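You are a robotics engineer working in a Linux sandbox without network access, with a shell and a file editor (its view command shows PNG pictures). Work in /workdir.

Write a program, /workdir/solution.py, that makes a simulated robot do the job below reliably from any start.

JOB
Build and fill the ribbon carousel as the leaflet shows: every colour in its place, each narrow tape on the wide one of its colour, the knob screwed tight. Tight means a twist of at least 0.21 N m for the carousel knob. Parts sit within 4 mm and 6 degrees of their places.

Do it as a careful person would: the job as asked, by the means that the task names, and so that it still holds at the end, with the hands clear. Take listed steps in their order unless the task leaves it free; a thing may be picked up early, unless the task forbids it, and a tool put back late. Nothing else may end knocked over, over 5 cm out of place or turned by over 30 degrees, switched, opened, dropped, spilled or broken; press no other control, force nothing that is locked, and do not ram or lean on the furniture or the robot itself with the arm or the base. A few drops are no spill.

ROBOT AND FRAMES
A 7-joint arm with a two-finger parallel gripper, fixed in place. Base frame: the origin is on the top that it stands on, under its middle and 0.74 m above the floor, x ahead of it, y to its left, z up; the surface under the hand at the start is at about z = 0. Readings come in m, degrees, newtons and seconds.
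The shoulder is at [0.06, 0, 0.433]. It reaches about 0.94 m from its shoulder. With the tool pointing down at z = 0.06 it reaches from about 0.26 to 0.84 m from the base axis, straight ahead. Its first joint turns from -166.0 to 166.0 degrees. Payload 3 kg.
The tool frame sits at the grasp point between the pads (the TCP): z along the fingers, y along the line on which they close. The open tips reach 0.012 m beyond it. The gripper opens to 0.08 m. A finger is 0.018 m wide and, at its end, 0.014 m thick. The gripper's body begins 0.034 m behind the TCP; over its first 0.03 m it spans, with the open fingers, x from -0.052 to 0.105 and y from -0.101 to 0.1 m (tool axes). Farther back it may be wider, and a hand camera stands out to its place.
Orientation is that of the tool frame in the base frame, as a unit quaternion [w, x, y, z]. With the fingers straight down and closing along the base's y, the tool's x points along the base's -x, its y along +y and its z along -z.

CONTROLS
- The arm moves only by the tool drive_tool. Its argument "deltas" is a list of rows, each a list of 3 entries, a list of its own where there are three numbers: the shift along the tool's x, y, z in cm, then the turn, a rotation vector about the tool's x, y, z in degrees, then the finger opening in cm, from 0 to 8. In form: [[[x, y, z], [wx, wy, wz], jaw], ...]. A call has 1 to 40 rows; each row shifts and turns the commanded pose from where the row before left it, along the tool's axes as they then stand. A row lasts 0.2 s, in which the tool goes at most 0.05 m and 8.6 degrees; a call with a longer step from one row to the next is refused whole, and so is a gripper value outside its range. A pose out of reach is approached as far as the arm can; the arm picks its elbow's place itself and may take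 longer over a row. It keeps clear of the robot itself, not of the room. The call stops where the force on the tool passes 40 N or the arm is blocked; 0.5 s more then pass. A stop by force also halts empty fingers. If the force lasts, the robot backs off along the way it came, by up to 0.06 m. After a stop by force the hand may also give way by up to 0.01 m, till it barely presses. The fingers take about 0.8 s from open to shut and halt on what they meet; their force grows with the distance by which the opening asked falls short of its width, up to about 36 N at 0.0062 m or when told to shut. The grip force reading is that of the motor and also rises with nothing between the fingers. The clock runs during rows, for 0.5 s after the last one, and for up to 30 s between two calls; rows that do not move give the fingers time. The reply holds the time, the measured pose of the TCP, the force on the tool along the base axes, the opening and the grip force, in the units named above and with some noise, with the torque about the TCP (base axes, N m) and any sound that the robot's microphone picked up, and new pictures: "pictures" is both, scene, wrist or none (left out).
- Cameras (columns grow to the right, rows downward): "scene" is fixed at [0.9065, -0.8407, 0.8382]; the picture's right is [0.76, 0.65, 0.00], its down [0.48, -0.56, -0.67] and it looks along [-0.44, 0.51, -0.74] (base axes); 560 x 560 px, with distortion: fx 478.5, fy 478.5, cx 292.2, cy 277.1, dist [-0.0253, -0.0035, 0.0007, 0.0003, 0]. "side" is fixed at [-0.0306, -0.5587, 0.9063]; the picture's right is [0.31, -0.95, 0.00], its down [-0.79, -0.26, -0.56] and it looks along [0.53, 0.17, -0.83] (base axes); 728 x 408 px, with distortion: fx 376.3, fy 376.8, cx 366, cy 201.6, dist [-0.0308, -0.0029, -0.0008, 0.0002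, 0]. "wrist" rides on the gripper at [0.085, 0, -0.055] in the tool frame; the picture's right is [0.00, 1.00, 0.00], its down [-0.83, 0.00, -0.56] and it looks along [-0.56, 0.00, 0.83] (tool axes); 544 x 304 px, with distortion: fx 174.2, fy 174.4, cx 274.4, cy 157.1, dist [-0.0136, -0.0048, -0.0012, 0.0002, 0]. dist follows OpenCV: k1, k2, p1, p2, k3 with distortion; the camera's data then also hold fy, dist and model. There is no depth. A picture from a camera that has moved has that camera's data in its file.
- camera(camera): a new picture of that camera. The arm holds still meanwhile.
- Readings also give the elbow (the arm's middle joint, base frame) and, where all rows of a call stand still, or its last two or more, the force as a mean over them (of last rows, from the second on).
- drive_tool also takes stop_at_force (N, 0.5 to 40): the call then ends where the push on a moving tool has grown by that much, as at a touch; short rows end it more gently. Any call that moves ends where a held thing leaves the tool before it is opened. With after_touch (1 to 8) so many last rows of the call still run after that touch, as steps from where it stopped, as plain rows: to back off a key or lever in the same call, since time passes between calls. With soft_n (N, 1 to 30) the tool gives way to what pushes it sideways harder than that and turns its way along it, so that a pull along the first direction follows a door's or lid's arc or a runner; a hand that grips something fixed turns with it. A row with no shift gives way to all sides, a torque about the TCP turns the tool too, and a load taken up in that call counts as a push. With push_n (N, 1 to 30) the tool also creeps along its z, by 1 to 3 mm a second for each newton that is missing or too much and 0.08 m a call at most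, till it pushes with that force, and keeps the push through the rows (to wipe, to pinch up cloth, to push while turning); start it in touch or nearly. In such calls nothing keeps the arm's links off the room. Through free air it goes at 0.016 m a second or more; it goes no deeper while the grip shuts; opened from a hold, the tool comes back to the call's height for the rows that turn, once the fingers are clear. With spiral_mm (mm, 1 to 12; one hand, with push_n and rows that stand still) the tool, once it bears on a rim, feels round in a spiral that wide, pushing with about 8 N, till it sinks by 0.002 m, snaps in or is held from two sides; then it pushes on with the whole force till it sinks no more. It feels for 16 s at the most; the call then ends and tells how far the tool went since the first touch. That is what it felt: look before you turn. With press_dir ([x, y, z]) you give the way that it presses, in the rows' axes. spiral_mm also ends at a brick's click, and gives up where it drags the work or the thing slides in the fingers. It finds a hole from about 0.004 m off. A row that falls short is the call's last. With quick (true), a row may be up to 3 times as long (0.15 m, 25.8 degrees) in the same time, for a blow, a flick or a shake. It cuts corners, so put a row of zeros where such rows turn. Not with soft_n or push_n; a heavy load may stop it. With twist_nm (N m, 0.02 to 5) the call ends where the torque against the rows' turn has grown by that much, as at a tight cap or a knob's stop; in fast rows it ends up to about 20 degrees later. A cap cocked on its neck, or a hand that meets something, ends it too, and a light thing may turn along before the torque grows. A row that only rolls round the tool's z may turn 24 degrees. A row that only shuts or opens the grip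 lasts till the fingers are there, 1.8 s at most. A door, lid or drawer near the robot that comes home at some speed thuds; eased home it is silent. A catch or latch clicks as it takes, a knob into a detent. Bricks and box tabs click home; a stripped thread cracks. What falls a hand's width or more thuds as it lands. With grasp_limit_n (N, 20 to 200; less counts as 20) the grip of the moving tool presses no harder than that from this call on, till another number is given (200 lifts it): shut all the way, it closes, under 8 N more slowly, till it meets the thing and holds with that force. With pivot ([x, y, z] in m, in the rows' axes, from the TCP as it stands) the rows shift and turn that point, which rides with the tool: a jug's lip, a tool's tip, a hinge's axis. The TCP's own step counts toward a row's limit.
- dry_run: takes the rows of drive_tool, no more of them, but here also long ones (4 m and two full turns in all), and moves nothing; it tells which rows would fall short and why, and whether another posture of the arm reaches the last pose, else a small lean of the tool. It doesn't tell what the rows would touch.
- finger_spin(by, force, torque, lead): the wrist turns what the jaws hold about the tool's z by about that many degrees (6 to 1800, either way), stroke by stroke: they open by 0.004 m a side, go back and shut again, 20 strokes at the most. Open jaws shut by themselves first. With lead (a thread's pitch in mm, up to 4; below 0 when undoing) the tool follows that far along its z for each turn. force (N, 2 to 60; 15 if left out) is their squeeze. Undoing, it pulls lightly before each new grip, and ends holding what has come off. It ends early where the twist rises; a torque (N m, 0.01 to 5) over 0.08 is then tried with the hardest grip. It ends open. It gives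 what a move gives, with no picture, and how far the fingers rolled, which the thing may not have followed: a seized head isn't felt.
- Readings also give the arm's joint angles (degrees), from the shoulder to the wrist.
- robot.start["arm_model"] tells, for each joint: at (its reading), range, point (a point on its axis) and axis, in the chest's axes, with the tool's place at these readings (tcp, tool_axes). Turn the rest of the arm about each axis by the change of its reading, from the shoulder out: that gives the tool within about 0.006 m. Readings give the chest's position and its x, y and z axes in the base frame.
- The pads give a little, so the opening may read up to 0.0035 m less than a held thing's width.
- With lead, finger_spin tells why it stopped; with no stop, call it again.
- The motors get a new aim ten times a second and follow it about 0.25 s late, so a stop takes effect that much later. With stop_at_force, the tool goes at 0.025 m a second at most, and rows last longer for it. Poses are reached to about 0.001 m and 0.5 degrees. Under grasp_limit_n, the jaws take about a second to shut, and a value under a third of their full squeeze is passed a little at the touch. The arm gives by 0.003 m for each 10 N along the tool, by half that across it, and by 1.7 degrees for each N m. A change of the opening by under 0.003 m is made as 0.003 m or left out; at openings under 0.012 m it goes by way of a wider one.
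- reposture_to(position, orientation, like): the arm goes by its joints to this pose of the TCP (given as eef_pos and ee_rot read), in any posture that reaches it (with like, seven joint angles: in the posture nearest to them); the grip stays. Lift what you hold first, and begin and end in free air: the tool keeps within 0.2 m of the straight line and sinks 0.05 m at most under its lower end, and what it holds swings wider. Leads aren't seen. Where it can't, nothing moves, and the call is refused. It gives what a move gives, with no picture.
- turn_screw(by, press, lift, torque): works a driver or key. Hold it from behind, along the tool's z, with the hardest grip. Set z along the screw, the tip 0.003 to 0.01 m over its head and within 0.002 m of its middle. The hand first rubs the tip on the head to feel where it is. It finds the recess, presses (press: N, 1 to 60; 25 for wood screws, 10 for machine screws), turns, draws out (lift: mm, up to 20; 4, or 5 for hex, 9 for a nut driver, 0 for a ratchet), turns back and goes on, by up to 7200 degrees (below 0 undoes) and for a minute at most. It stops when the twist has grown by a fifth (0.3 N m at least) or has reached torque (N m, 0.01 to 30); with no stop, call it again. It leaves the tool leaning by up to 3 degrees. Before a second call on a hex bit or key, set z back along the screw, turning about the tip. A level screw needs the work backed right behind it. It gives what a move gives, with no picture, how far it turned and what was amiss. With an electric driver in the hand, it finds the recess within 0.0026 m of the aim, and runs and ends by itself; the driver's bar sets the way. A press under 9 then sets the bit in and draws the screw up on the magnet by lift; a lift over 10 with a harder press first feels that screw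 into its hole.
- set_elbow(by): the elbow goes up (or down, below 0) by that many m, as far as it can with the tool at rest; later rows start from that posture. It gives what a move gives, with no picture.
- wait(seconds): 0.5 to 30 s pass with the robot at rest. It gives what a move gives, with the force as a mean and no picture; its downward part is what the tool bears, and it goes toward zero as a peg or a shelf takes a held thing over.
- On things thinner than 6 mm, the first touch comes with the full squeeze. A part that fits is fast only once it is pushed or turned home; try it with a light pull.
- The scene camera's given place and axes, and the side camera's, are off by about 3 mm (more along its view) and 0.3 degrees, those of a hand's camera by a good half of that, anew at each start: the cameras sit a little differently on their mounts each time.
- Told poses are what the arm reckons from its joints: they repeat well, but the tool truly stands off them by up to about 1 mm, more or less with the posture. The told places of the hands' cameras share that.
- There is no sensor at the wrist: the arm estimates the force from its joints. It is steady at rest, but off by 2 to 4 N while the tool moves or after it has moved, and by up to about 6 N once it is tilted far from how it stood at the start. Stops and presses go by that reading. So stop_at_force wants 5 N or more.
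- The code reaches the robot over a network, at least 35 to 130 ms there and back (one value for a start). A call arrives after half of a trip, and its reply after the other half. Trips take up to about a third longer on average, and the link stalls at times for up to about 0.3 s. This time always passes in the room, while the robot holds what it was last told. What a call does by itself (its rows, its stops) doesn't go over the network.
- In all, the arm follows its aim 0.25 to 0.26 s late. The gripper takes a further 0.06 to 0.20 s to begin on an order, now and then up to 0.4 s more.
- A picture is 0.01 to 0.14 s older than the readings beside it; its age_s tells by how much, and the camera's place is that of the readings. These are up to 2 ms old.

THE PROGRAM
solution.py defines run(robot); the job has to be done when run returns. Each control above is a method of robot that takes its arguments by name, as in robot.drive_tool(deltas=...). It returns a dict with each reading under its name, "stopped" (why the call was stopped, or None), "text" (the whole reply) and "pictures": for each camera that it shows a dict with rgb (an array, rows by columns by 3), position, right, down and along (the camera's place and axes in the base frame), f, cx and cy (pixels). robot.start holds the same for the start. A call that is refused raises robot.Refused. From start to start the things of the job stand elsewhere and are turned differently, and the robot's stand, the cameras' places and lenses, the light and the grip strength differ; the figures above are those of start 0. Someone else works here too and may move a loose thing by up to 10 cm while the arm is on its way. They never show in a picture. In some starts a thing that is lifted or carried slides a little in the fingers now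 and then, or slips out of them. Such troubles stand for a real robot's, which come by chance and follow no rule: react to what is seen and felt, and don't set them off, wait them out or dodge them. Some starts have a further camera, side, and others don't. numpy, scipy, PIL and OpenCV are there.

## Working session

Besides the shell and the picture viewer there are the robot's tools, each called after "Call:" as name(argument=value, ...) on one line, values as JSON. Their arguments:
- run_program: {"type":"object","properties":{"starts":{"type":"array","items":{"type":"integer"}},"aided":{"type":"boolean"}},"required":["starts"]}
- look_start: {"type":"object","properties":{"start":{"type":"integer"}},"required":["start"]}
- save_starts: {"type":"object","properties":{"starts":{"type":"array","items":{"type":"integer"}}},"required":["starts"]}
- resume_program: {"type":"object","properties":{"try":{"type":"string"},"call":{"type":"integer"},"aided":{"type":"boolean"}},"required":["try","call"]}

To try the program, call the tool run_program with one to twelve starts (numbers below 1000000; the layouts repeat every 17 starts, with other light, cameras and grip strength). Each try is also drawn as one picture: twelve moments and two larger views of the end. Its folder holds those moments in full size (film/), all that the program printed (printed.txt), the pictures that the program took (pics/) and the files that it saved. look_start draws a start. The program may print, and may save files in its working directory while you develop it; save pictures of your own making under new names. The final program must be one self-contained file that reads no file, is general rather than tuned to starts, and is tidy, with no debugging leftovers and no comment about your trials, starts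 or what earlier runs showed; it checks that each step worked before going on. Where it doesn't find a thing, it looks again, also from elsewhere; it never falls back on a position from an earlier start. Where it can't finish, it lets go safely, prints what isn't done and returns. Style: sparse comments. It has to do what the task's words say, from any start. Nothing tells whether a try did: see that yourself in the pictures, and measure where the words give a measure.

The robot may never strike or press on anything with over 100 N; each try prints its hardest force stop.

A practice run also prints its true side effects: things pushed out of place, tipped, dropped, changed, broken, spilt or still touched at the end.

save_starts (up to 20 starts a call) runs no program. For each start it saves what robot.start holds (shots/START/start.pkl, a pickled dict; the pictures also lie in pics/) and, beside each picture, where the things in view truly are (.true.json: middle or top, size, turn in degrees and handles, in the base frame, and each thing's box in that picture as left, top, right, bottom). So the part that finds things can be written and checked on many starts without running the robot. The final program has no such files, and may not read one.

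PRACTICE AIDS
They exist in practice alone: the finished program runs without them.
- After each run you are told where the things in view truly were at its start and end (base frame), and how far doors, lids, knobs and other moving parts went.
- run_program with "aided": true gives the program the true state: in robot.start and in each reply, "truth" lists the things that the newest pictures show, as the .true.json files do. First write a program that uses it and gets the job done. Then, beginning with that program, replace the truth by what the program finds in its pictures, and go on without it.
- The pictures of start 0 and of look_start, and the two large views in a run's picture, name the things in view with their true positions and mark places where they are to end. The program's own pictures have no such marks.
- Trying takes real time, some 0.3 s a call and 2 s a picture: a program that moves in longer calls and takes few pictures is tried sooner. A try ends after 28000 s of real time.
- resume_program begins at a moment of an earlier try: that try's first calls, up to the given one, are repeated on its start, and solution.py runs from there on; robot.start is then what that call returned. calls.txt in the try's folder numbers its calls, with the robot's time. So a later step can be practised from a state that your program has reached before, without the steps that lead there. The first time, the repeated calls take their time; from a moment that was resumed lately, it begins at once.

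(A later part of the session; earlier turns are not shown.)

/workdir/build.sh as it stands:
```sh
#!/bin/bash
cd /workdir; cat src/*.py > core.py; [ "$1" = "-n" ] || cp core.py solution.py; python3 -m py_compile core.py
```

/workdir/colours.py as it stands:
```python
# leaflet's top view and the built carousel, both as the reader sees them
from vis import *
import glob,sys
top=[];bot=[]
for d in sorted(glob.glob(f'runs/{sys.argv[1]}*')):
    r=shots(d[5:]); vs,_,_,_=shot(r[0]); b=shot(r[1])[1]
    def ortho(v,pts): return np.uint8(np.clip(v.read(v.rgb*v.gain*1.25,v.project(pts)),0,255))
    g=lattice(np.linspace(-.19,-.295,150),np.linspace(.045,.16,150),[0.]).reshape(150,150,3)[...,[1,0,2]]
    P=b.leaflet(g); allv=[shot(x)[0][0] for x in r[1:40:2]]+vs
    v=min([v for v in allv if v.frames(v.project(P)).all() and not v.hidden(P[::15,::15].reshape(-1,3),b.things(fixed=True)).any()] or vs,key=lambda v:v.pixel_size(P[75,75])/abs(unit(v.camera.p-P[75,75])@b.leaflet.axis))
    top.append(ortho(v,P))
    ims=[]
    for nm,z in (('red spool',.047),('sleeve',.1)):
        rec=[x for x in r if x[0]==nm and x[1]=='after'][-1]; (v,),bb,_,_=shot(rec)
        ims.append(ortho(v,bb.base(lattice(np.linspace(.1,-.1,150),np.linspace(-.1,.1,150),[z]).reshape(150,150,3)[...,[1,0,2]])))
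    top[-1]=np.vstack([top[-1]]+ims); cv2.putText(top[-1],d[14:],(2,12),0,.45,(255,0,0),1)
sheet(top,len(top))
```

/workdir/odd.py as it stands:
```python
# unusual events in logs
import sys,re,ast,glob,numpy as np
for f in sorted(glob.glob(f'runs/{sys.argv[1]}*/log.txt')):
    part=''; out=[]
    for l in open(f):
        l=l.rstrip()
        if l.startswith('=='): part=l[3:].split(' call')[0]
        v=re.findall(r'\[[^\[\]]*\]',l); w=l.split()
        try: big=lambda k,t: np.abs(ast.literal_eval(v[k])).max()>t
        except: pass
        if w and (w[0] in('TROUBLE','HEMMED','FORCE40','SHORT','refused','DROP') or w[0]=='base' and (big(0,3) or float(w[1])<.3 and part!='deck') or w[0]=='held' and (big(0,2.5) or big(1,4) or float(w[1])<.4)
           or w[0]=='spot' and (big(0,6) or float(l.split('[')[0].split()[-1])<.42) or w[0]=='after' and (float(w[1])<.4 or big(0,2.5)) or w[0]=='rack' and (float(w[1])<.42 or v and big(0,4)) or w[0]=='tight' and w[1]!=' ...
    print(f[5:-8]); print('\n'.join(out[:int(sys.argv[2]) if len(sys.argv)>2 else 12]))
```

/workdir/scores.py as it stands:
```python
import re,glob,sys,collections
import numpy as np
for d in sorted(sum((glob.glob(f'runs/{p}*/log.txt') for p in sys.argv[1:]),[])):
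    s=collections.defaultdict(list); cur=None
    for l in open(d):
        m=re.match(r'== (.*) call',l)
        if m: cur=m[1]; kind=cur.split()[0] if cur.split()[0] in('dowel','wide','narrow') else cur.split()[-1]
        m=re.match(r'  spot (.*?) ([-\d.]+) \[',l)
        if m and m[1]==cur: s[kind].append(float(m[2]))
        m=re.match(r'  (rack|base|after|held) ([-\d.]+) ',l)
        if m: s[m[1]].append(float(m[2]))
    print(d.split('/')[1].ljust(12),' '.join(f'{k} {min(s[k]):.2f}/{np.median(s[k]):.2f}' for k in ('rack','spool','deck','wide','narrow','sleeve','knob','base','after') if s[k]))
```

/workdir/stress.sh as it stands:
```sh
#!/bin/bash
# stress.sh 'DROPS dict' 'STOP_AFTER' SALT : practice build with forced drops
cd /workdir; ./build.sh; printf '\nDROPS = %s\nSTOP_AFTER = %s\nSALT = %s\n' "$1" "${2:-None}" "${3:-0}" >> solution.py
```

Call:
run_program(starts=[44,45,46,47,48,49,50])

```text
start 44: the program ran to its end; ended at 858 s after 405 calls; force stops 0; side effects: none; picture: runs/031_start44/film.png
truly, at the start (base frame, m): spool dowel middle [0.428, -0.458, 0.038], turned 90.0 degrees; ribbon spool middle [0.253, -0.538, 0.022], turned 15.0 degrees; spool dowel middle [0.428, -0.413, 0.038], turned 90.0 degrees; ribbon spool middle [0.465, -0.169, 0.022], turned -71.0 degrees; spool dowel middle [0.428, -0.368, 0.038], turned 90.0 degrees; ribbon spool middle [0.218, -0.24, 0.022], turned 90.0 degrees; spool dowel middle [0.428, -0.323, 0.038], turned 90.0 degrees; ribbon spool middle [0.486, -0.62, 0.022], turned 34.0 degrees; carousel deck middle [0.253, -0.68, 0.035], turned 90.0 degrees; wide washi tape roll middle [0.479, -0.327, 0.022], turned -42.0 degrees; narrow washi tape roll middle [0.401, -0.548,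 0.017], turned 140.0 degrees; wide washi tape roll middle [0.506, -0.48, 0.018], turned 137.0 degrees; narrow washi tape roll middle [0.218, -0.16, 0.017], turned 90.0 degrees; wide washi tape roll middle [0.352, -0.173, 0.022], turned 148.0 degrees; narrow washi tape roll middle [0.28, -0.107, 0.017], turned 177.0 degrees; wide washi tape roll middle [0.216, 0.0, 0.019], turned 15.0 degrees
truly, at the end (base frame, m): spool dowel middle [0.273, -0.328, 0.044], turned -98.0 degrees; ribbon spool middle [0.272, -0.329, 0.044], turned 112.0 degrees; spool dowel middle [0.211, -0.389, 0.044], turned 90.0 degrees; ribbon spool middle [0.211, -0.39, 0.044], turned -163.0 degrees; spool dowel middle [0.272, -0.452, 0.044], turned 72.0 degrees; ribbon spool middle [0.273, -0.453, 0.044], turned -90.0 degrees; spool dowel middle [0.335, -0.39, 0.044], turned -76.0 degrees; ribbon spool middle [0.336, -0.39, 0.044], turned -46.0 degrees; carousel deck middle [0.273, -0.39, 0.088], turned 90.0 degrees; wide washi tape roll middle [0.234, -0.352, 0.081], turned -83.0 degrees; narrow washi tape roll middle [0.235, -0.353, 0.101], turned 141.0 degrees; wide washi tape roll middle [0.235, -0.429, 0.081], turned 125.0 degrees; narrow washi tape roll middle [0.235, -0.429, 0.101], turned 160.0 degrees; wide washi tape roll middle [0.312, -0.429, 0.082], turned 99.0 degrees; narrow washi tape roll middle [0.312, -0.428, 0.102], turned 9.0 degrees; wide washi tape roll middle [0.31, -0.352, 0.081], turned 51.0 degrees
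dowel 3: the dowel 3 left the fingers; trying again
purple spool: the purple spool left the fingers; trying again
The carousel is built and its knob is tight.

start 45: the program ran to its end; ended at 794 s after 361 calls; force stops 0; side effects: none; picture: runs/031_start45/film.png
truly, at the start (base frame, m): spool dowel middle [0.545, -0.06, 0.038], turned 45.0 degrees; ribbon spool middle [0.348, 0.0, 0.022], turned 146.0 degrees; spool dowel middle [0.577, -0.029, 0.038], turned 45.0 degrees; ribbon spool middle [0.663, -0.025, 0.022], turned 60.0 degrees; spool dowel middle [0.608, 0.003, 0.038], turned 45.0 degrees; ribbon spool middle [0.759, 0.221, 0.022], turned 144.0 degrees; spool dowel middle [0.64, 0.035, 0.038], turned 45.0 degrees; ribbon spool middle [0.614, -0.081, 0.022], turned 40.0 degrees; carousel deck middle [0.264, -0.094, 0.035], turned 45.0 degrees; wide washi tape roll middle [0.762, 0.093, 0.022], turned 112.0 degrees; narrow washi tape roll middle [0.557, 0.226, 0.017], turned -20.0 degrees; wide washi tape roll middle [0.511, -0.172, 0.022], turned -21.0 degrees; narrow washi tape roll middle [0.783, 0.345, 0.014], turned -35.0 degrees; wide washi tape roll middle [0.693, 0.386, 0.022], turned -33.0 degrees; narrow washi tape roll middle [0.647, 0.272, 0.017], turned 33.0 degrees; wide washi tape roll middle [0.665, 0.072, 0.022], turned -131.0 degrees
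truly, at the end (base frame, m): spool dowel middle [0.526, 0.141, 0.044], turned 126.0 degrees; ribbon spool middle [0.525, 0.141, 0.044], turned 141.0 degrees; spool dowel middle [0.438, 0.142, 0.044], turned -122.0 degrees; ribbon spool middle [0.438, 0.141, 0.044], turned -61.0 degrees; spool dowel middle [0.438, 0.054, 0.044], turned 57.0 degrees; ribbon spool middle [0.439, 0.053, 0.044], turned 56.0 degrees; spool dowel middle [0.525, 0.053, 0.044], turned 61.0 degrees; ribbon spool middle [0.526, 0.054, 0.044], turned 43.0 degrees; carousel deck middle [0.482, 0.098, 0.088], turned 134.0 degrees; wide washi tape roll middle [0.483, 0.152, 0.081], turned -42.0 degrees; narrow washi tape roll middle [0.483, 0.152, 0.101], turned -15.0 degrees; wide washi tape roll middle [0.429, 0.098, 0.081], turned -67.0 degrees; narrow washi tape roll middle [0.429, 0.098, 0.101], turned -113.0 degrees; wide washi tape roll middle [0.482, 0.044, 0.081], turned -100.0 degrees; narrow washi tape roll middle [0.482, 0.044, 0.101], turned -54.0 degrees; wide washi tape roll middle [0.537, 0.097, 0.081], turned -26.0 degrees
The carousel is built and its knob is tight.

start 46: the program ran to its end; ended at 760 s after 378 calls; force stops 0; side effects: none; picture: runs/031_start46/film.png
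truly, at the start (base frame, m): spool dowel middle [0.478, 0.292, 0.038], turned 90.0 degrees; ribbon spool middle [0.549, 0.348, 0.021], turned 51.0 degrees; spool dowel middle [0.478, 0.337, 0.038], turned 90.0 degrees; ribbon spool middle [0.358, 0.51, 0.022], turned 90.0 degrees; spool dowel middle [0.478, 0.382, 0.038], turned 90.0 degrees; ribbon spool middle [0.262, 0.571, 0.022], turned 112.0 degrees; spool dowel middle [0.478, 0.427, 0.038], turned 90.0 degrees; ribbon spool middle [0.529, 0.113, 0.022], turned 35.0 degrees; carousel deck middle [0.308, 0.103, 0.035], turned 7.0 degrees; wide washi tape roll middle [0.364, 0.603, 0.022], turned 25.0 degrees; narrow washi tape roll middle [0.346, 0.229, 0.017], turned 83.0 degrees; wide washi tape roll middle [0.52, 0.242, 0.022], turned -43.0 degrees; narrow washi tape roll middle [0.237, 0.735, 0.017], turned -106.0 degrees; wide washi tape roll middle [0.296, 0.646, 0.022], turned -90.0 degrees; narrow washi tape roll middle [0.514, 0.568, 0.017], turned 179.0 degrees; wide washi tape roll middle [0.551, 0.502, 0.019], turned 1.0 degrees
truly, at the end (base frame, m): spool dowel middle [0.323, 0.422, 0.044], turned -180.0 degrees; ribbon spool middle [0.322, 0.422, 0.044], turned -10.0 degrees; spool dowel middle [0.261, 0.36, 0.044], turned -96.0 degrees; ribbon spool middle [0.261, 0.359, 0.044], turned 11.0 degrees; spool dowel middle [0.323, 0.298, 0.044], turned 98.0 degrees; ribbon spool middle [0.324, 0.297, 0.044], turned 42.0 degrees; spool dowel middle [0.385, 0.36, 0.044], turned -160.0 degrees; ribbon spool middle [0.386, 0.359, 0.044], turned 105.0 degrees; carousel deck middle [0.323, 0.36, 0.088], turned 90.0 degrees; wide washi tape roll middle [0.284, 0.398, 0.081], turned -105.0 degrees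; narrow washi tape roll middle [0.284, 0.399, 0.101], turned -37.0 degrees; wide washi tape roll middle [0.286, 0.322, 0.081], turned -54.0 degrees; narrow washi tape roll middle [0.285, 0.322, 0.101], turned 144.0 degrees; wide washi tape roll middle [0.362, 0.322, 0.081], turned -160.0 degrees; narrow washi tape roll middle [0.361, 0.323, 0.101], turned 140.0 degrees; wide washi tape roll middle [0.361, 0.399, 0.081], turned 78.0 degrees
wide green tape: the wide green tape left the fingers; trying again
The carousel is built and its knob is tight.

start 47: the program ran to its end; ended at 844 s after 430 calls; force stops 0; side effects: none; picture: runs/031_start47/film.png
truly, at the start (base frame, m): spool dowel middle [0.442, -0.428, 0.038], turned 0.0 degrees; ribbon spool middle [0.36, -0.218, 0.022], turned 0.0 degrees; spool dowel middle [0.487, -0.428, 0.038], turned 0.0 degrees; ribbon spool middle [0.67, -0.503, 0.02], turned -104.0 degrees; spool dowel middle [0.532, -0.428, 0.038], turned 0.0 degrees; ribbon spool middle [0.774, -0.322, 0.022], turned 23.0 degrees; spool dowel middle [0.577, -0.428, 0.038], turned 0.0 degrees; ribbon spool middle [0.482, -0.504, 0.019], turned -1.0 degrees; carousel deck middle [0.22, -0.253, 0.035], turned 0.0 degrees; wide washi tape roll middle [0.686, -0.309, 0.022], turned -30.0 degrees; narrow washi tape roll middle [0.381, -0.501, 0.014], turned -60.0 degrees; wide washi tape roll middle [0.274, -0.487, 0.022], turned -67.0 degrees; narrow washi tape roll middle [0.748, -0.233, 0.017], turned -91.0 degrees; wide washi tape roll middle [0.854, -0.285, 0.022], turned 83.0 degrees; narrow washi tape roll middle [0.676, -0.411, 0.017], turned 48.0 degrees; wide washi tape roll middle [0.359, -0.324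, 0.022], turned 120.0 degrees
truly, at the end (base frame, m): spool dowel middle [0.572, -0.274, 0.044], turned -180.0 degrees; ribbon spool middle [0.572, -0.275, 0.044], turned -180.0 degrees; spool dowel middle [0.509, -0.212, 0.044], turned 176.0 degrees; ribbon spool middle [0.509, -0.211, 0.044], turned -153.0 degrees; spool dowel middle [0.447, -0.274, 0.044], turned 8.0 degrees; ribbon spool middle [0.446, -0.273, 0.044], turned -26.0 degrees; spool dowel middle [0.51, -0.336, 0.044], turned 115.0 degrees; ribbon spool middle [0.51, -0.336, 0.044], turned 21.0 degrees; carousel deck middle [0.51, -0.274, 0.088], turned 0.0 degrees; wide washi tape roll middle [0.547, -0.235, 0.081], turned -79.0 degrees; narrow washi tape roll middle [0.548, -0.236, 0.101], turned -82.0 degrees; wide washi tape roll middle [0.472, -0.235, 0.081], turned -172.0 degrees; narrow washi tape roll middle [0.472, -0.235, 0.101], turned -162.0 degrees; wide washi tape roll middle [0.471, -0.311, 0.081], turned 172.0 degrees; narrow washi tape roll middle [0.47, -0.312, 0.101], turned -25.0 degrees; wide washi tape roll middle [0.547, -0.312, 0.082], turned 170.0 degrees
wide blue tape: the wide blue tape left the fingers; trying again
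narrow yellow tape: the narrow yellow tape left the fingers; trying again
knob: the knob left the fingers; trying again
The carousel is built and its knob is tight.

start 48: the program ran to its end; ended at 863 s after 417 calls; force stops 0; side effects: none; picture: runs/031_start48/film.png
truly, at the start (base frame, m): spool dowel middle [0.342, -0.478, 0.038], turned 0.0 degrees; ribbon spool middle [0.049, -0.447, 0.022], turned 179.0 degrees; spool dowel middle [0.387, -0.478, 0.038], turned 0.0 degrees; ribbon spool middle [0.462, -0.55, 0.02], turned 17.0 degrees; spool dowel middle [0.432, -0.478, 0.038], turned 0.0 degrees; ribbon spool middle [0.747, -0.44, 0.022], turned 3.0 degrees; spool dowel middle [0.477, -0.478, 0.038], turned 0.0 degrees; ribbon spool middle [0.26, -0.358, 0.022], turned 0.0 degrees; carousel deck middle [0.12, -0.303, 0.035], turned 0.0 degrees; wide washi tape roll middle [0.626, -0.403, 0.022], turned -18.0 degrees; narrow washi tape roll middle [0.252, -0.277, 0.017], turned -128.0 degrees; wide washi tape roll middle [0.284, -0.56, 0.018], turned 57.0 degrees; narrow washi tape roll middle [0.568, -0.245, 0.017], turned -7.0 degrees; wide washi tape roll middle [0.769, -0.233, 0.022], turned 58.0 degrees; narrow washi tape roll middle [0.647, -0.515, 0.017], turned -14.0 degrees; wide washi tape roll middle [0.559, -0.523, 0.022], turned -96.0 degrees
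truly, at the end (base frame, m): spool dowel middle [0.471, -0.323, 0.044], turned -94.0 degrees; ribbon spool middle [0.471, -0.323, 0.044], turned -160.0 degrees; spool dowel middle [0.409, -0.262, 0.044], turned 0.0 degrees; ribbon spool middle [0.408, -0.261, 0.044], turned 6.0 degrees; spool dowel middle [0.347, -0.323, 0.044], turned 91.0 degrees; ribbon spool middle [0.346, -0.324, 0.044], turned 43.0 degrees; spool dowel middle [0.409, -0.385, 0.044], turned 129.0 degrees; ribbon spool middle [0.409, -0.386, 0.044], turned 30.0 degrees; carousel deck middle [0.409, -0.324, 0.088], turned 1.0 degrees; wide washi tape roll middle [0.447, -0.284, 0.081], turned -55.0 degrees; narrow washi tape roll middle [0.447, -0.285, 0.101], turned 173.0 degrees; wide washi tape roll middle [0.371, -0.286, 0.081], turned -55.0 degrees; narrow washi tape roll middle [0.371, -0.287, 0.101], turned 165.0 degrees; wide washi tape roll middle [0.371, -0.362, 0.082], turned -32.0 degrees; narrow washi tape roll middle [0.372, -0.363, 0.102], turned -79.0 degrees; wide washi tape roll middle [0.448, -0.362, 0.081], turned -94.0 degrees
wide green tape: the wide green tape left the fingers; trying again
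wide blue tape: the wide blue tape left the fingers; trying again
The carousel is built and its knob is tight.

start 49: the program ran to its end; ended at 779 s after 385 calls; force stops 0; side effects: none; picture: runs/031_start49/film.png
truly, at the start (base frame, m): spool dowel middle [0.58, -0.025, 0.038], turned 45.0 degrees; ribbon spool middle [0.374, 0.073, 0.022], turned 178.0 degrees; spool dowel middle [0.612, 0.007, 0.038], turned 45.0 degrees; ribbon spool middle [0.591, 0.286, 0.022], turned 48.0 degrees; spool dowel middle [0.644, 0.039, 0.038], turned 45.0 degrees; ribbon spool middle [0.629, 0.419, 0.019], turned 126.0 degrees; spool dowel middle [0.676, 0.07, 0.038], turned 45.0 degrees; ribbon spool middle [0.415, -0.233, 0.022], turned 59.0 degrees; carousel deck middle [0.299, -0.059, 0.035], turned 45.0 degrees; wide washi tape roll middle [0.783, 0.345, 0.022], turned -71.0 degrees; narrow washi tape roll middle [0.423, 0.001, 0.017], turned -154.0 degrees; wide washi tape roll middle [0.484, -0.176, 0.022], turned 17.0 degrees; narrow washi tape roll middle [0.731, 0.222, 0.017], turned 130.0 degrees; wide washi tape roll middle [0.808, 0.249, 0.022], turned 93.0 degrees; narrow washi tape roll middle [0.622, -0.048, 0.017], turned 121.0 degrees; wide washi tape roll middle [0.563, -0.112, 0.022], turned -13.0 degrees
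truly, at the end (base frame, m): spool dowel middle [0.562, 0.176, 0.044], turned -116.0 degrees; ribbon spool middle [0.561, 0.176, 0.044], turned -176.0 degrees; spool dowel middle [0.475, 0.176, 0.044], turned -126.0 degrees; ribbon spool middle [0.474, 0.175, 0.044], turned -177.0 degrees; spool dowel middle [0.475, 0.088, 0.044], turned 53.0 degrees; ribbon spool middle [0.474, 0.087, 0.044], turned 56.0 degrees; spool dowel middle [0.562, 0.088, 0.044], turned 171.0 degrees; ribbon spool middle [0.561, 0.088, 0.044], turned 103.0 degrees; carousel deck middle [0.519, 0.132, 0.088], turned 44.0 degrees; wide washi tape roll middle [0.52, 0.185, 0.081], turned -146.0 degrees; narrow washi tape roll middle [0.52, 0.185, 0.101], turned 109.0 degrees; wide washi tape roll middle [0.466, 0.132, 0.081], turned 11.0 degrees; narrow washi tape roll middle [0.466, 0.132, 0.101], turned 4.0 degrees; wide washi tape roll middle [0.517, 0.078, 0.082], turned 87.0 degrees; narrow washi tape roll middle [0.519, 0.077, 0.102], turned 75.0 degrees; wide washi tape roll middle [0.573, 0.132, 0.082], turned 170.0 degrees
The carousel is built and its knob is tight.

start 50: the program ran to its end; ended at 784 s after 368 calls; force stops 0; side effects: none; picture: runs/031_start50/film.png
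truly, at the start (base frame, m): spool dowel middle [0.428, 0.343, 0.038], turned 90.0 degrees; ribbon spool middle [0.218, 0.26, 0.022], turned 90.0 degrees; spool dowel middle [0.428, 0.388, 0.038], turned 90.0 degrees; ribbon spool middle [0.484, 0.467, 0.022], turned 174.0 degrees; spool dowel middle [0.428, 0.433, 0.038], turned 90.0 degrees; ribbon spool middle [0.483, 0.589, 0.022], turned 105.0 degrees; spool dowel middle [0.428, 0.478, 0.038], turned 90.0 degrees; ribbon spool middle [0.296, 0.255, 0.022], turned -32.0 degrees; carousel deck middle [0.253, 0.12, 0.035], turned 90.0 degrees; wide washi tape roll middle [0.452, 0.727, 0.022], turned 88.0 degrees; narrow washi tape roll middle [0.504, 0.26, 0.014], turned 169.0 degrees; wide washi tape roll middle [0.405, 0.033, 0.022], turned 125.0 degrees; narrow washi tape roll middle [0.156, 0.758, 0.015], turned -85.0 degrees; wide washi tape roll middle [0.325, 0.673, 0.022], turned -150.0 degrees; narrow washi tape roll middle [0.217, 0.624, 0.017], turned 17.0 degrees; wide washi tape roll middle [0.313, 0.797, 0.02], turned -16.0 degrees
truly, at the end (base frame, m): spool dowel middle [0.273, 0.472, 0.044], turned 99.0 degrees; ribbon spool middle [0.273, 0.472, 0.044], turned 70.0 degrees; spool dowel middle [0.211, 0.41, 0.044], turned -93.0 degrees; ribbon spool middle [0.212, 0.409, 0.044], turned -175.0 degrees; spool dowel middle [0.274, 0.348, 0.044], turned 98.0 degrees; ribbon spool middle [0.273, 0.349, 0.044], turned 76.0 degrees; spool dowel middle [0.335, 0.41, 0.044], turned -161.0 degrees; ribbon spool middle [0.336, 0.411, 0.044], turned -21.0 degrees; carousel deck middle [0.273, 0.41, 0.088], turned 92.0 degrees; wide washi tape roll middle [0.233, 0.448, 0.081], turned -60.0 degrees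; narrow washi tape roll middle [0.233, 0.447, 0.101], turned 151.0 degrees; wide washi tape roll middle [0.236, 0.371, 0.082], turned 37.0 degrees; narrow washi tape roll middle [0.237, 0.371, 0.102], turned -23.0 degrees; wide washi tape roll middle [0.312, 0.374, 0.082], turned 154.0 degrees; narrow washi tape roll middle [0.312, 0.374, 0.102], turned -102.0 degrees; wide washi tape roll middle [0.31, 0.449, 0.081], turned 136.0 degrees
The carousel is built and its knob is tight.
```

```bash
cd /workdir && python3 odd.py 031 && python3 scores.py 031 && python3 colours.py 031; for r in runs/031*; do grep -B7 "^TROUBLE" $r/log.txt | grep -E "grasp|closed|force|TROUBLE" | cut -c1-110; done
```

```text
031_start44
   dowel 3: TROUBLE the dowel 3 left the fingers [0.3614, -0.4135, 0.1341] 0.0
   orange spool: spot orange spool 0.062 [5.56, -11.56, 26.68] [0.2231, -0.2523, 0.0348] 89.223
   purple spool: SHORT [-0.16, 0.85, -0.17] stopped in row 4: the held thing left the tool; the commanded pose is now the measured one [-24.0, 26.0
   purple spool: TROUBLE the purple spool left the fingers [0.4646, -0.1684, 0.1042] 0.023
031_start45
   orange spool: held 0.835 [-3.95, 0.42, -0.13] [-0.03, 0.06, 0.0]
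031_start46
   wide green tape: TROUBLE the wide green tape left the fingers [0.4968, 0.49, 0.1372] 0.0
   wide blue tape: spot wide blue tape 0.903 [-14.86, 2.98, 0.02] [0.5056, 0.2451, 0.0085] 0.069
   wide blue tape: spot wide blue tape 0.263 [-9.76, -14.24, 22.56] [0.4958, 0.2308, 0.031] 88.112
031_start47
   dowel 4: held 0.703 [0.2, 0.03, 22.11] [-0.01, 0.21, 0.0]
   dowel 4: held 0.773 [-0.03, -0.05, 3.99] [0.01, -0.13, -0.0]
   wide blue tape: TROUBLE the wide blue tape left the fingers [0.3378, -0.4382, 0.1235] 0.0
   narrow yellow tape: SHORT [-0.54, -0.09, -0.13] stopped in row 4: the held thing left the tool; the commanded pose is now the measured one [-35.0, 62.
   narrow yellow tape: TROUBLE the narrow yellow tape left the fingers [0.6749, -0.4117, 0.0977] 0.014
   knob: SHORT [-0.4081, 0.4881, 0.3401] stopped in row 4: the held thing left the tool; the commanded pose is now the measured one [-75.0,
   knob: TROUBLE the knob left the fingers [0.1719, -0.4251, 0.1083] 0.0
031_start48
   wide green tape: SHORT [0.11, 0.09, -0.79] stopped in row 4: the held thing left the tool; the commanded pose is now the measured one [-46.0, 58.0,
   wide green tape: TROUBLE the wide green tape left the fingers [0.5593, -0.5234, 0.0988] 0.005
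   wide blue tape: SHORT [0.18, 0.32, -0.03] stopped in row 4: the held thing left the tool; the commanded pose is now the measured one [-72.0, 49.0,
   wide blue tape: TROUBLE the wide blue tape left the fingers [0.2848, -0.5764, 0.094] 0.028
031_start49
   knob: after 0.379 [-0.3968, 0.0204, 0.0819] 0.087
031_start50
   narrow blue tape: held 0.63 [-3.38, 0.17, 8.61] [-0.01, 9.91, -0.0]
   narrow blue tape: held 0.496 [-4.36, 0.22, 8.87] [0.0, -0.06, 0.0]
031_start44  rack 0.58/0.73 spool 0.06/0.91 deck 0.67/0.72 wide 0.66/0.81 narrow 0.78/0.82 sleeve 0.55/0.61 knob 0.70/0.74 base 0.49/0.61 after 0.58/0.75
031_start45  rack 0.59/0.65 spool 0.85/0.92 deck 0.66/0.66 wide 0.84/0.90 narrow 0.82/0.85 sleeve 0.85/0.87 knob 0.60/0.61 base 0.54/0.62 after 0.53/0.78
031_start46  rack 0.52/0.66 spool 0.88/0.90 deck 0.51/0.55 wide 0.26/0.87 narrow 0.69/0.79 sleeve 0.43/0.58 knob 0.70/0.71 base 0.49/0.59 after 0.51/0.74
031_start47  rack 0.56/0.74 spool 0.73/0.87 deck 0.66/0.67 wide 0.78/0.87 narrow 0.70/0.76 sleeve 0.87/0.89 knob 0.63/0.65 base 0.49/0.58 after 0.61/0.71
031_start48  rack 0.49/0.72 spool 0.71/0.80 deck 0.56/0.56 wide 0.77/0.83 narrow 0.77/0.83 sleeve 0.51/0.63 knob 0.67/0.70 base 0.51/0.61 after 0.49/0.74
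031_start49  rack 0.55/0.72 spool 0.85/0.91 deck 0.49/0.50 wide 0.80/0.85 narrow 0.69/0.79 sleeve 0.47/0.53 knob 0.56/0.60 base 0.51/0.59 after 0.38/0.77
031_start50  rack 0.59/0.64 spool 0.78/0.88 deck 0.69/0.70 wide 0.82/0.87 narrow 0.79/0.83 sleeve 0.60/0.66 knob 0.66/0.70 base 0.54/0.62 after 0.52/0.80
 grasp dowel 3 1.47 [0.0, 0.0, -1.0] 140.0
  force 20.1
  closed 0.009 0.01 [0.24, 0.0, 37.7]
TROUBLE the dowel 3 left the fingers [0.3614, -0.4135, 0.1341] 0.0
 grasp purple spool 3.164 [0.0, -0.0, -1.0] -100.0
  force 19.6
  closed 0.051 0.052 [-0.29, -0.0, 21.03]
TROUBLE the purple spool left the fingers [0.4646, -0.1684, 0.1042] 0.023
 grasp wide green tape 0.576 [-0.35, 0.0, -0.94] 169.326
  force 36.8
  closed 0.042 0.044 [-0.14, -0.0, 16.53]
TROUBLE the wide green tape left the fingers [0.4968, 0.49, 0.1372] 0.0
 grasp wide blue tape 0.381 [-0.0, -0.0, -1.0] -130.0
  force 29.0
  closed 0.044 0.044 [0.27, 0.0, 15.74]
TROUBLE the wide blue tape left the fingers [0.3378, -0.4382, 0.1235] 0.0
 grasp narrow yellow tape 2.316 [-0.0, -0.0, -1.0] -30.0
  force 29.0
  closed 0.042 0.044 [0.55, -0.0, 14.07]
TROUBLE the narrow yellow tape left the fingers [0.6749, -0.4117, 0.0977] 0.014
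 grasp knob 0.088 [-0.0, -0.0, -1.0] 130.0
  force 28.9
  closed 0.03 0.031 [0.36, 0.0, 24.24]
TROUBLE the knob left the fingers [0.1719, -0.4251, 0.1083] 0.0
 grasp wide green tape 0.362 [-0.0, 0.0, -1.0] -170.0
  force 29.2
  closed 0.042 0.044 [-0.04, -0.0, 16.51]
TROUBLE the wide green tape left the fingers [0.5593, -0.5234, 0.0988] 0.005
 grasp wide blue tape 0.455 [-0.01, 0.24, -0.97] -88.447
  force 28.8
  closed 0.043 0.044 [-0.12, 0.0, 16.51]
TROUBLE the wide blue tape left the fingers [0.2848, -0.5764, 0.094] 0.028
```

View /workdir/view/b.png

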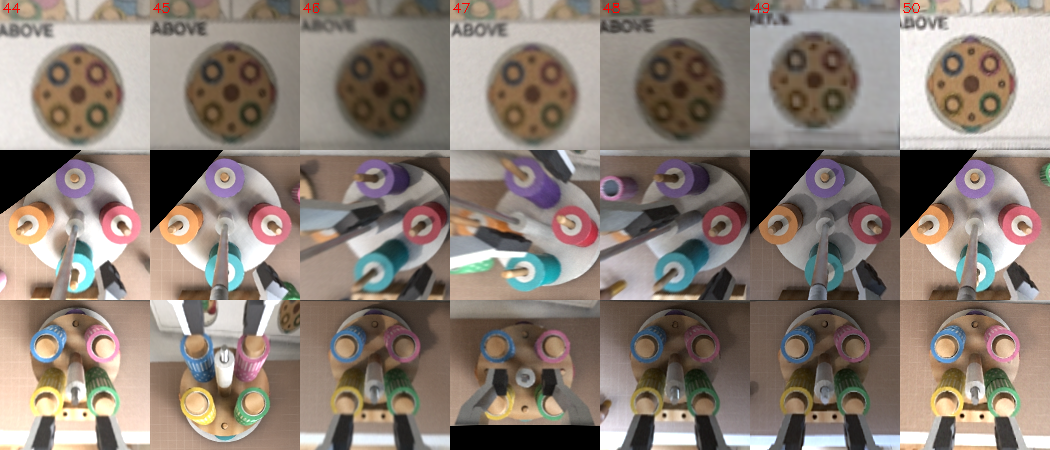

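```bash
cd /workdir; ./stress.sh '{"dowel":0.6}' '"teal spool"' 1; tail -3 solution.py
```

```text
DROPS = {"dowel":0.6}
STOP_AFTER = "teal spool"
SALT = 1
```

Call:
run_program(starts=[40,41,42,44,47])

```text
start 40: the program ran to its end; ended at 284 s after 141 calls; force stops 0; side effects: none; picture: runs/032_start40/film.png
truly, at the start (base frame, m): spool dowel middle [0.342, -0.478, 0.038], turned 0.0 degrees; ribbon spool middle [0.26, -0.268, 0.022], turned 0.0 degrees; spool dowel middle [0.387, -0.478, 0.038], turned 0.0 degrees; ribbon spool middle [0.607, -0.5, 0.022], turned -4.0 degrees; spool dowel middle [0.432, -0.478, 0.038], turned 0.0 degrees; ribbon spool middle [0.553, -0.261, 0.022], turned 171.0 degrees; spool dowel middle [0.477, -0.478, 0.038], turned 0.0 degrees; ribbon spool middle [0.471, -0.541, 0.022], turned -160.0 degrees; carousel deck middle [0.12, -0.303, 0.035], turned 0.0 degrees; wide washi tape roll middle [0.708, -0.206, 0.02], turned -3.0 degrees; narrow washi tape roll middle [0.265, -0.479, 0.017], turned 158.0 degrees; wide washi tape roll middle [0.024, -0.475, 0.02], turned 160.0 degrees; narrow washi tape roll middle [0.558, -0.341, 0.017], turned -79.0 degrees; wide washi tape roll middle [0.803, -0.252, 0.018], turned 165.0 degrees; narrow washi tape roll middle [0.369, -0.537, 0.017], turned 96.0 degrees; wide washi tape roll middle [0.693, -0.516, 0.022], turned 63.0 degrees
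truly, at the end (base frame, m): spool dowel middle [0.471, -0.323, 0.044], turned 93.0 degrees; ribbon spool middle [0.26, -0.268, 0.022], turned 0.0 degrees; spool dowel middle [0.408, -0.262, 0.044], turned 177.0 degrees; ribbon spool middle [0.607, -0.5, 0.022], turned -4.0 degrees; spool dowel middle [0.347, -0.325, 0.044], turned -66.0 degrees; ribbon spool middle [0.553, -0.261, 0.022], turned 171.0 degrees; spool dowel middle [0.41, -0.386, 0.044], turned 76.0 degrees; ribbon spool middle [0.471, -0.541, 0.022], turned -160.0 degrees; carousel deck middle [0.12, -0.303, 0.035], turned 0.0 degrees; wide washi tape roll middle [0.708, -0.206, 0.02], turned -3.0 degrees; narrow washi tape roll middle [0.265, -0.479, 0.017], turned 158.0 degrees; wide washi tape roll middle [0.024, -0.475, 0.02], turned 160.0 degrees; narrow washi tape roll middle [0.558, -0.341, 0.017], turned -79.0 degrees; wide washi tape roll middle [0.803, -0.252, 0.018], turned 165.0 degrees; narrow washi tape roll middle [0.369, -0.537, 0.017], turned 96.0 degrees; wide washi tape roll middle [0.693, -0.516, 0.022], turned 63.0 degrees
dowel 3: the dowel 3 left the fingers; trying again
dowel 4: the dowel 4 left the fingers; trying again
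Not done: teal spool, orange spool, purple spool, red spool, deck, wide green tape, wide yellow tape, wide blue tape, wide pink tape, narrow green tape, narrow yellow tape, narrow blue tape, narrow pink tape, sleeve, knob.

start 41: the program ran to its end; ended at 526 s after 243 calls; force stops 0; side effects: none; picture: runs/032_start41/film.png
truly, at the start (base frame, m): spool dowel middle [0.545, -0.06, 0.038], turned 45.0 degrees; ribbon spool middle [0.421, -0.139, 0.022], turned 45.0 degrees; spool dowel middle [0.577, -0.029, 0.038], turned 45.0 degrees; ribbon spool middle [0.642, -0.045, 0.022], turned 125.0 degrees; spool dowel middle [0.608, 0.003, 0.038], turned 45.0 degrees; ribbon spool middle [0.576, 0.213, 0.022], turned 154.0 degrees; spool dowel middle [0.64, 0.035, 0.038], turned 45.0 degrees; ribbon spool middle [0.494, -0.189, 0.022], turned 80.0 degrees; carousel deck middle [0.264, -0.094, 0.035], turned 45.0 degrees; wide washi tape roll middle [0.764, 0.238, 0.022], turned 48.0 degrees; narrow washi tape roll middle [0.584, -0.109, 0.017], turned -164.0 degrees; wide washi tape roll middle [0.385, -0.031, 0.022], turned 68.0 degrees; narrow washi tape roll middle [0.653, 0.414, 0.017], turned 113.0 degrees; wide washi tape roll middle [0.848, 0.208, 0.022], turned -47.0 degrees; narrow washi tape roll middle [0.768, 0.086, 0.017], turned -123.0 degrees; wide washi tape roll middle [0.676, 0.183, 0.022], turned -17.0 degrees
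truly, at the end (base frame, m): spool dowel middle [0.451, -0.078, 0.014], turned 12.0 degrees; ribbon spool middle [0.421, -0.139, 0.022], turned 45.0 degrees; spool dowel middle [0.439, 0.141, 0.044], turned -131.0 degrees; ribbon spool middle [0.642, -0.045, 0.022], turned 125.0 degrees; spool dowel middle [0.439, 0.053, 0.044], turned 130.0 degrees; ribbon spool middle [0.576, 0.213, 0.022], turned 154.0 degrees; spool dowel middle [0.527, 0.053, 0.044], turned 89.0 degrees; ribbon spool middle [0.494, -0.189, 0.022], turned 80.0 degrees; carousel deck middle [0.264, -0.094, 0.035], turned 45.0 degrees; wide washi tape roll middle [0.764, 0.238, 0.022], turned 48.0 degrees; narrow washi tape roll middle [0.584, -0.109, 0.017], turned -164.0 degrees; wide washi tape roll middle [0.385, -0.031, 0.022], turned 68.0 degrees; narrow washi tape roll middle [0.653, 0.414, 0.017], turned 113.0 degrees; wide washi tape roll middle [0.848, 0.208, 0.022], turned -47.0 degrees; narrow washi tape roll middle [0.768, 0.086, 0.017], turned -123.0 degrees; wide washi tape roll middle [0.676, 0.183, 0.022], turned -17.0 degrees
dowel 1: the dowel 1 left the fingers; trying again
dowel 4: the dowel 4 left the fingers; trying again
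dowel 1: the dowel 1 is not to be seen; trying again
Stopped: a step of the leaflet could not be finished.
Not done: dowel 1, teal spool, orange spool, purple spool, red spool, deck, wide green tape, wide yellow tape, wide blue tape, wide pink tape, narrow green tape, narrow yellow tape, narrow blue tape, narrow pink tape, sleeve, knob.

start 42: the program ran to its end; ended at 532 s after 229 calls; force stops 0; side effects: none; picture: runs/032_start42/film.png
truly, at the start (base frame, m): spool dowel middle [0.478, 0.342, 0.038], turned 90.0 degrees; ribbon spool middle [0.436, 0.176, 0.022], turned -142.0 degrees; spool dowel middle [0.478, 0.387, 0.038], turned 90.0 degrees; ribbon spool middle [0.269, 0.554, 0.022], turned 80.0 degrees; spool dowel middle [0.478, 0.432, 0.038], turned 90.0 degrees; ribbon spool middle [0.36, 0.646, 0.022], turned 120.0 degrees; spool dowel middle [0.478, 0.477, 0.038], turned 90.0 degrees; ribbon spool middle [0.531, 0.166, 0.022], turned -171.0 degrees; carousel deck middle [0.303, 0.12, 0.035], turned 90.0 degrees; wide washi tape roll middle [0.236, 0.787, 0.022], turned -157.0 degrees; narrow washi tape roll middle [0.55, 0.472, 0.015], turned -142.0 degrees; wide washi tape roll middle [0.464, 0.035, 0.022], turned 93.0 degrees; narrow washi tape roll middle [0.258, 0.663, 0.017], turned 57.0 degrees; wide washi tape roll middle [0.31, 0.785, 0.022], turned -177.0 degrees; narrow washi tape roll middle [0.435, 0.565, 0.017], turned -136.0 degrees; wide washi tape roll middle [0.52, 0.618, 0.022], turned -91.0 degrees
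truly, at the end (base frame, m): spool dowel middle [0.323, 0.472, 0.044], turned 155.0 degrees; ribbon spool middle [0.436, 0.176, 0.022], turned -142.0 degrees; spool dowel middle [0.451, 0.362, 0.014], turned 163.0 degrees; ribbon spool middle [0.269, 0.554, 0.022], turned 80.0 degrees; spool dowel middle [0.323, 0.348, 0.044], turned -4.0 degrees; ribbon spool middle [0.36, 0.646, 0.022], turned 120.0 degrees; spool dowel middle [0.433, 0.425, 0.014], turned 48.0 degrees; ribbon spool middle [0.531, 0.166, 0.022], turned -171.0 degrees; carousel deck middle [0.303, 0.12, 0.035], turned 90.0 degrees; wide washi tape roll middle [0.236, 0.787, 0.022], turned -157.0 degrees; narrow washi tape roll middle [0.55, 0.472, 0.015], turned -142.0 degrees; wide washi tape roll middle [0.464, 0.035, 0.022], turned 93.0 degrees; narrow washi tape roll middle [0.258, 0.663, 0.017], turned 57.0 degrees; wide washi tape roll middle [0.31, 0.785, 0.022], turned -177.0 degrees; narrow washi tape roll middle [0.435, 0.565, 0.017], turned -136.0 degrees; wide washi tape roll middle [0.52, 0.618, 0.022], turned -91.0 degrees
dowel 1: the dowel 1 left the fingers; trying again
dowel 2: the dowel 2 left the fingers; trying again
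dowel 4: the dowel 4 left the fingers; trying again
Stopped: a step of the leaflet could not be finished.
Not done: dowel 2, dowel 4, teal spool, orange spool, purple spool, red spool, deck, wide green tape, wide yellow tape, wide blue tape, wide pink tape, narrow green tape, narrow yellow tape, narrow blue tape, narrow pink tape, sleeve, knob.

start 44: the program ran to its end; ended at 316 s after 141 calls; force stops 0; side effects: none; picture: runs/032_start44/film.png
truly, at the start (base frame, m): spool dowel middle [0.428, -0.458, 0.038], turned 90.0 degrees; ribbon spool middle [0.253, -0.538, 0.022], turned 15.0 degrees; spool dowel middle [0.428, -0.413, 0.038], turned 90.0 degrees; ribbon spool middle [0.465, -0.169, 0.022], turned -71.0 degrees; spool dowel middle [0.428, -0.368, 0.038], turned 90.0 degrees; ribbon spool middle [0.218, -0.24, 0.022], turned 90.0 degrees; spool dowel middle [0.428, -0.323, 0.038], turned 90.0 degrees; ribbon spool middle [0.486, -0.62, 0.022], turned 34.0 degrees; carousel deck middle [0.253, -0.68, 0.035], turned 90.0 degrees; wide washi tape roll middle [0.479, -0.327, 0.022], turned -42.0 degrees; narrow washi tape roll middle [0.401, -0.548, 0.017], turned 140.0 degrees; wide washi tape roll middle [0.506, -0.48, 0.018], turned 137.0 degrees; narrow washi tape roll middle [0.218, -0.16, 0.017], turned 90.0 degrees; wide washi tape roll middle [0.352, -0.173, 0.022], turned 148.0 degrees; narrow washi tape roll middle [0.28, -0.107, 0.017], turned 177.0 degrees; wide washi tape roll middle [0.216, 0.0, 0.019], turned 15.0 degrees
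truly, at the end (base frame, m): spool dowel middle [0.272, -0.328, 0.044], turned -95.0 degrees; ribbon spool middle [0.253, -0.538, 0.022], turned 15.0 degrees; spool dowel middle [0.382, -0.412, 0.014], turned -153.0 degrees; ribbon spool middle [0.465, -0.169, 0.022], turned -71.0 degrees; spool dowel middle [0.273, -0.452, 0.044], turned 94.0 degrees; ribbon spool middle [0.218, -0.24, 0.022], turned 90.0 degrees; spool dowel middle [0.334, -0.39, 0.044], turned -80.0 degrees; ribbon spool middle [0.486, -0.62, 0.022], turned 34.0 degrees; carousel deck middle [0.253, -0.68, 0.035], turned 90.0 degrees; wide washi tape roll middle [0.479, -0.327, 0.022], turned -42.0 degrees; narrow washi tape roll middle [0.401, -0.548, 0.017], turned 140.0 degrees; wide washi tape roll middle [0.506, -0.48, 0.018], turned 137.0 degrees; narrow washi tape roll middle [0.218, -0.16, 0.017], turned 90.0 degrees; wide washi tape roll middle [0.352, -0.173, 0.022], turned 148.0 degrees; narrow washi tape roll middle [0.28, -0.107, 0.017], turned 177.0 degrees; wide washi tape roll middle [0.216, 0.0, 0.019], turned 15.0 degrees
dowel 2: the dowel 2 left the fingers; trying again
dowel 3: the dowel 3 left the fingers; trying again
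Stopped: a step of the leaflet could not be finished.
Not done: dowel 2, teal spool, orange spool, purple spool, red spool, deck, wide green tape, wide yellow tape, wide blue tape, wide pink tape, narrow green tape, narrow yellow tape, narrow blue tape, narrow pink tape, sleeve, knob.

start 47: the program ran to its end; ended at 437 s after 219 calls; force stops 0; side effects: none; picture: runs/032_start47/film.png
truly, at the start (base frame, m): spool dowel middle [0.442, -0.428, 0.038], turned 0.0 degrees; ribbon spool middle [0.36, -0.218, 0.022], turned 0.0 degrees; spool dowel middle [0.487, -0.428, 0.038], turned 0.0 degrees; ribbon spool middle [0.67, -0.503, 0.02], turned -104.0 degrees; spool dowel middle [0.532, -0.428, 0.038], turned 0.0 degrees; ribbon spool middle [0.774, -0.322, 0.022], turned 23.0 degrees; spool dowel middle [0.577, -0.428, 0.038], turned 0.0 degrees; ribbon spool middle [0.482, -0.504, 0.019], turned -1.0 degrees; carousel deck middle [0.22, -0.253, 0.035], turned 0.0 degrees; wide washi tape roll middle [0.686, -0.309, 0.022], turned -30.0 degrees; narrow washi tape roll middle [0.381, -0.501, 0.014], turned -60.0 degrees; wide washi tape roll middle [0.274, -0.487, 0.022], turned -67.0 degrees; narrow washi tape roll middle [0.748, -0.233, 0.017], turned -91.0 degrees; wide washi tape roll middle [0.854, -0.285, 0.022], turned 83.0 degrees; narrow washi tape roll middle [0.676, -0.411, 0.017], turned 48.0 degrees; wide washi tape roll middle [0.359, -0.324, 0.022], turned 120.0 degrees
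truly, at the end (base frame, m): spool dowel middle [0.572, -0.273, 0.044], turned -171.0 degrees; ribbon spool middle [0.36, -0.218, 0.022], turned 0.0 degrees; spool dowel middle [0.617, -0.357, 0.014], turned 32.0 degrees; ribbon spool middle [0.67, -0.503, 0.02], turned -104.0 degrees; spool dowel middle [0.448, -0.273, 0.044], turned -95.0 degrees; ribbon spool middle [0.774, -0.322, 0.022], turned 23.0 degrees; spool dowel middle [0.51, -0.335, 0.044], turned 24.0 degrees; ribbon spool middle [0.481, -0.506, 0.019], turned -1.0 degrees; carousel deck middle [0.22, -0.253, 0.035], turned 0.0 degrees; wide washi tape roll middle [0.686, -0.309, 0.022], turned -30.0 degrees; narrow washi tape roll middle [0.381, -0.501, 0.014], turned -60.0 degrees; wide washi tape roll middle [0.274, -0.487, 0.022], turned -67.0 degrees; narrow washi tape roll middle [0.748, -0.233, 0.017], turned -91.0 degrees; wide washi tape roll middle [0.854, -0.285, 0.022], turned 83.0 degrees; narrow washi tape roll middle [0.676, -0.411, 0.017], turned 48.0 degrees; wide washi tape roll middle [0.359, -0.324, 0.022], turned 120.0 degrees
dowel 2: the dowel 2 left the fingers; trying again
dowel 3: the dowel 3 left the fingers; trying again
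dowel 4: the dowel 4 left the fingers; trying again
Stopped: a step of the leaflet could not be finished.
Not done: dowel 2, teal spool, orange spool, purple spool, red spool, deck, wide green tape, wide yellow tape, wide blue tape, wide pink tape, narrow green tape, narrow yellow tape, narrow blue tape, narrow pink tape, sleeve, knob.
```

```bash
cd /workdir && for s in 41 42 44 47; do echo == $s; grep -E "^== |DROP|HEMMED|TROUBLE|spot|stock" runs/032_start$s/log.txt | cut -c1-130 | awk '{k=$1" "$2" "$3; if(k!=p) print; p=k}' | head -24; done
```

```text
== 41
stock narrow blue tape [0.59, 0.52, 0.15] 0.593
stock sleeve [0.53, 0.33, 0.27] 0.534
== dowel 1 call 12 t 18.7
DROP dowel 1 0.02 25 [0.5391, -0.0492, 0.1567]
TROUBLE the dowel 1 left the fingers [0.5368, -0.044, 0.1595] 0.0
== dowel 1 call 26 t 66.9
stock dowel 1 [0.54, 0.3, 0.23] 0.544
HEMMED dowel 1 [0.456, -0.1066, 0.0126] [-0.22, 0.98, 0.01]
== dowel 2 call 32 t 80.6
== dowel 3 call 48 t 116.5
== dowel 4 call 65 t 138.8
DROP dowel 4 0.113 0 [0.566, 0.0634, 0.182]
TROUBLE the dowel 4 left the fingers [0.5346, 0.076, 0.1848] 0.0
== dowel 4 call 87 t 171.0
  spot dowel 4 0.743 [-0.9457, -0.447, 0.2236] [0.4887, 0.0383, 0.0351] 89.45
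== dowel 1 call 108 t 230.2
HEMMED dowel 1 [0.456, -0.1066, 0.0126] [-0.22, 0.98, 0.01]
  spot dowel 1 0.574 [0.88, -0.63, -0.21] [0.4569, -0.1073, 0.0124] 89.447
== dowel 1 call 114 t 246.1
HEMMED dowel 1 [0.4569, -0.1073, 0.0124] [-0.2, 0.98, 0.01]
  spot dowel 1 0.57 [0.34, 0.26, -0.16] [0.4572, -0.107, 0.0122] 89.453
== dowel 1 call 120 t 261.4
stock dowel 1 [0.31, 0.25, 0.23] 0.076
HEMMED dowel 1 [0.4567, -0.1072, 0.0125] [-0.2, 0.98, -0.0]
== 42
== dowel 1 call 12 t 19.4
DROP dowel 1 0.0 0 [0.4793, 0.3423, 0.122]
TROUBLE the dowel 1 left the fingers [0.4791, 0.342, 0.1249] 0.0
== dowel 1 call 26 t 62.0
stock dowel 1 [0.42, 0.32, 0.21] 0.423
  spot dowel 1 0.581 [-22.73, -20.6, 15.8] [0.4564, 0.322, 0.0248] 38.749
stock dowel 1 [0.34, 0.27, 0.2] 0.336
HEMMED dowel 1 [0.2287, 0.3836, 0.0131] [-0.08, 1.0, 0.03]
== dowel 2 call 68 t 152.1
DROP dowel 2 0.084 25 [0.4198, 0.3956, 0.1971]
TROUBLE the dowel 2 left the fingers [0.3951, 0.3992, 0.2001] 0.0
== dowel 2 call 81 t 182.2
HEMMED dowel 2 [0.4438, 0.3343, 0.0126] [0.31, 0.95, -0.0]
== dowel 3 call 87 t 194.3
== dowel 4 call 103 t 231.5
DROP dowel 4 0.048 25 [0.4484, 0.4635, 0.1851]
TROUBLE the dowel 4 left the fingers [0.4353, 0.4572, 0.1879] 0.0
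== dowel 4 call 118 t 249.9
HEMMED dowel 4 [0.4552, 0.4053, 0.0141] [-0.73, 0.68, -0.03]
== dowel 1 call 124 t 263.7
HEMMED dowel 1 [0.2287, 0.3836, 0.0131] [-0.08, 1.0, 0.03]
  spot dowel 1 0.343 [0.56, 1.44, 0.16] [0.2292, 0.385, 0.0133] 88.368
== dowel 1 call 131 t 289.6
  spot dowel 1 0.411 [-15.32, -1.03, 0.02] [0.48, 0.3423, 0.0095] 0.008
== 44
== dowel 1 call 12 t 33.1
== dowel 2 call 29 t 91.3
DROP dowel 2 0.009 25 [0.4206, -0.4119, 0.1462]
TROUBLE the dowel 2 left the fingers [0.418, -0.4118, 0.1493] 0.0
== dowel 2 call 44 t 110.5
HEMMED dowel 2 [0.3944, -0.4394, 0.0145] [-0.42, 0.91, -0.05]
== dowel 3 call 50 t 122.3
DROP dowel 3 0.107 0 [0.3535, -0.379, 0.182]
TROUBLE the dowel 3 left the fingers [0.3219, -0.3842, 0.1848] 0.0
== dowel 3 call 63 t 144.8
  spot dowel 3 0.725 [0.14, 0.1249, 0.0383] [0.3502, -0.3789, 0.0304] 0.029
== dowel 4 call 85 t 194.2
== dowel 2 call 103 t 219.7
HEMMED dowel 2 [0.3944, -0.4394, 0.0145] [-0.42, 0.91, -0.05]
  spot dowel 2 0.691 [0.3, 1.07, 0.12] [0.3947, -0.4384, 0.0147] 92.607
== dowel 2 call 110 t 235.1
HEMMED dowel 2 [0.3947, -0.4384, 0.0147] [-0.44, 0.9, -0.05]
  spot dowel 2 0.685 [0.2868, -0.3404, 0.1011] [0.395, -0.4387, 0.0148] 92.604
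== dowel 2 call 116 t 251.1
HEMMED dowel 2 [0.395, -0.4387, 0.0148] [-0.44, 0.9, -0.05]
  spot dowel 2 0.695 [-0.19, 0.53, -0.15] [0.3948, -0.4382, 0.0146] 92.591
== dowel 2 call 122 t 267.0
HEMMED dowel 2 [0.3948, -0.4382, 0.0146] [-0.44, 0.89, -0.05]
  spot dowel 2 0.681 [-0.4185, 0.624, 0.0703] [0.3944, -0.4376, 0.0147] 92.579
== 47
stock sleeve [0.36, 0.28, 0.24] 0.072
== dowel 1 call 35 t 72.7
== dowel 2 call 51 t 105.3
DROP dowel 2 0.102 25 [0.4977, -0.3577, 0.1969]
TROUBLE the dowel 2 left the fingers [0.5022, -0.3275, 0.2] 0.0
== dowel 2 call 65 t 123.2
HEMMED dowel 2 [0.6333, -0.3823, 0.0124] [-0.5358, 0.8442, 0.0151]
== dowel 3 call 71 t 137.8
DROP dowel 3 0.0 25 [0.5331, -0.4286, 0.1368]
TROUBLE the dowel 3 left the fingers [0.5333, -0.4281, 0.1402] 0.0
== dowel 3 call 84 t 164.0
stock dowel 3 [0.53, 0.19, 0.18] 0.528
  spot dowel 3 0.658 [-1.04, 1.64, 0.02] [0.5473, -0.5051, 0.0125] 89.774
== dowel 3 call 103 t 208.2
  spot dowel 3 0.622 [0.37, -0.66, -0.05] [0.5471, -0.5053, 0.0124] 89.755
== dowel 3 call 116 t 226.1
  spot dowel 3 0.601 [1.11, -0.68, -0.07] [0.5474, -0.5068, 0.0122] 89.737
== dowel 3 call 130 t 252.9
  spot dowel 3 0.764 [1.68, -3.33, -0.02] [0.6339, -0.221, 0.0138] 90.014
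== dowel 4 call 145 t 278.6
DROP dowel 4 0.0 0 [0.5778, -0.4277, 0.1216]
TROUBLE the dowel 4 left the fingers [0.578, -0.4275, 0.1245] 0.0
== dowel 4 call 160 t 296.7
stock dowel 4 [0.41, 0.19, 0.17] 0.415
```

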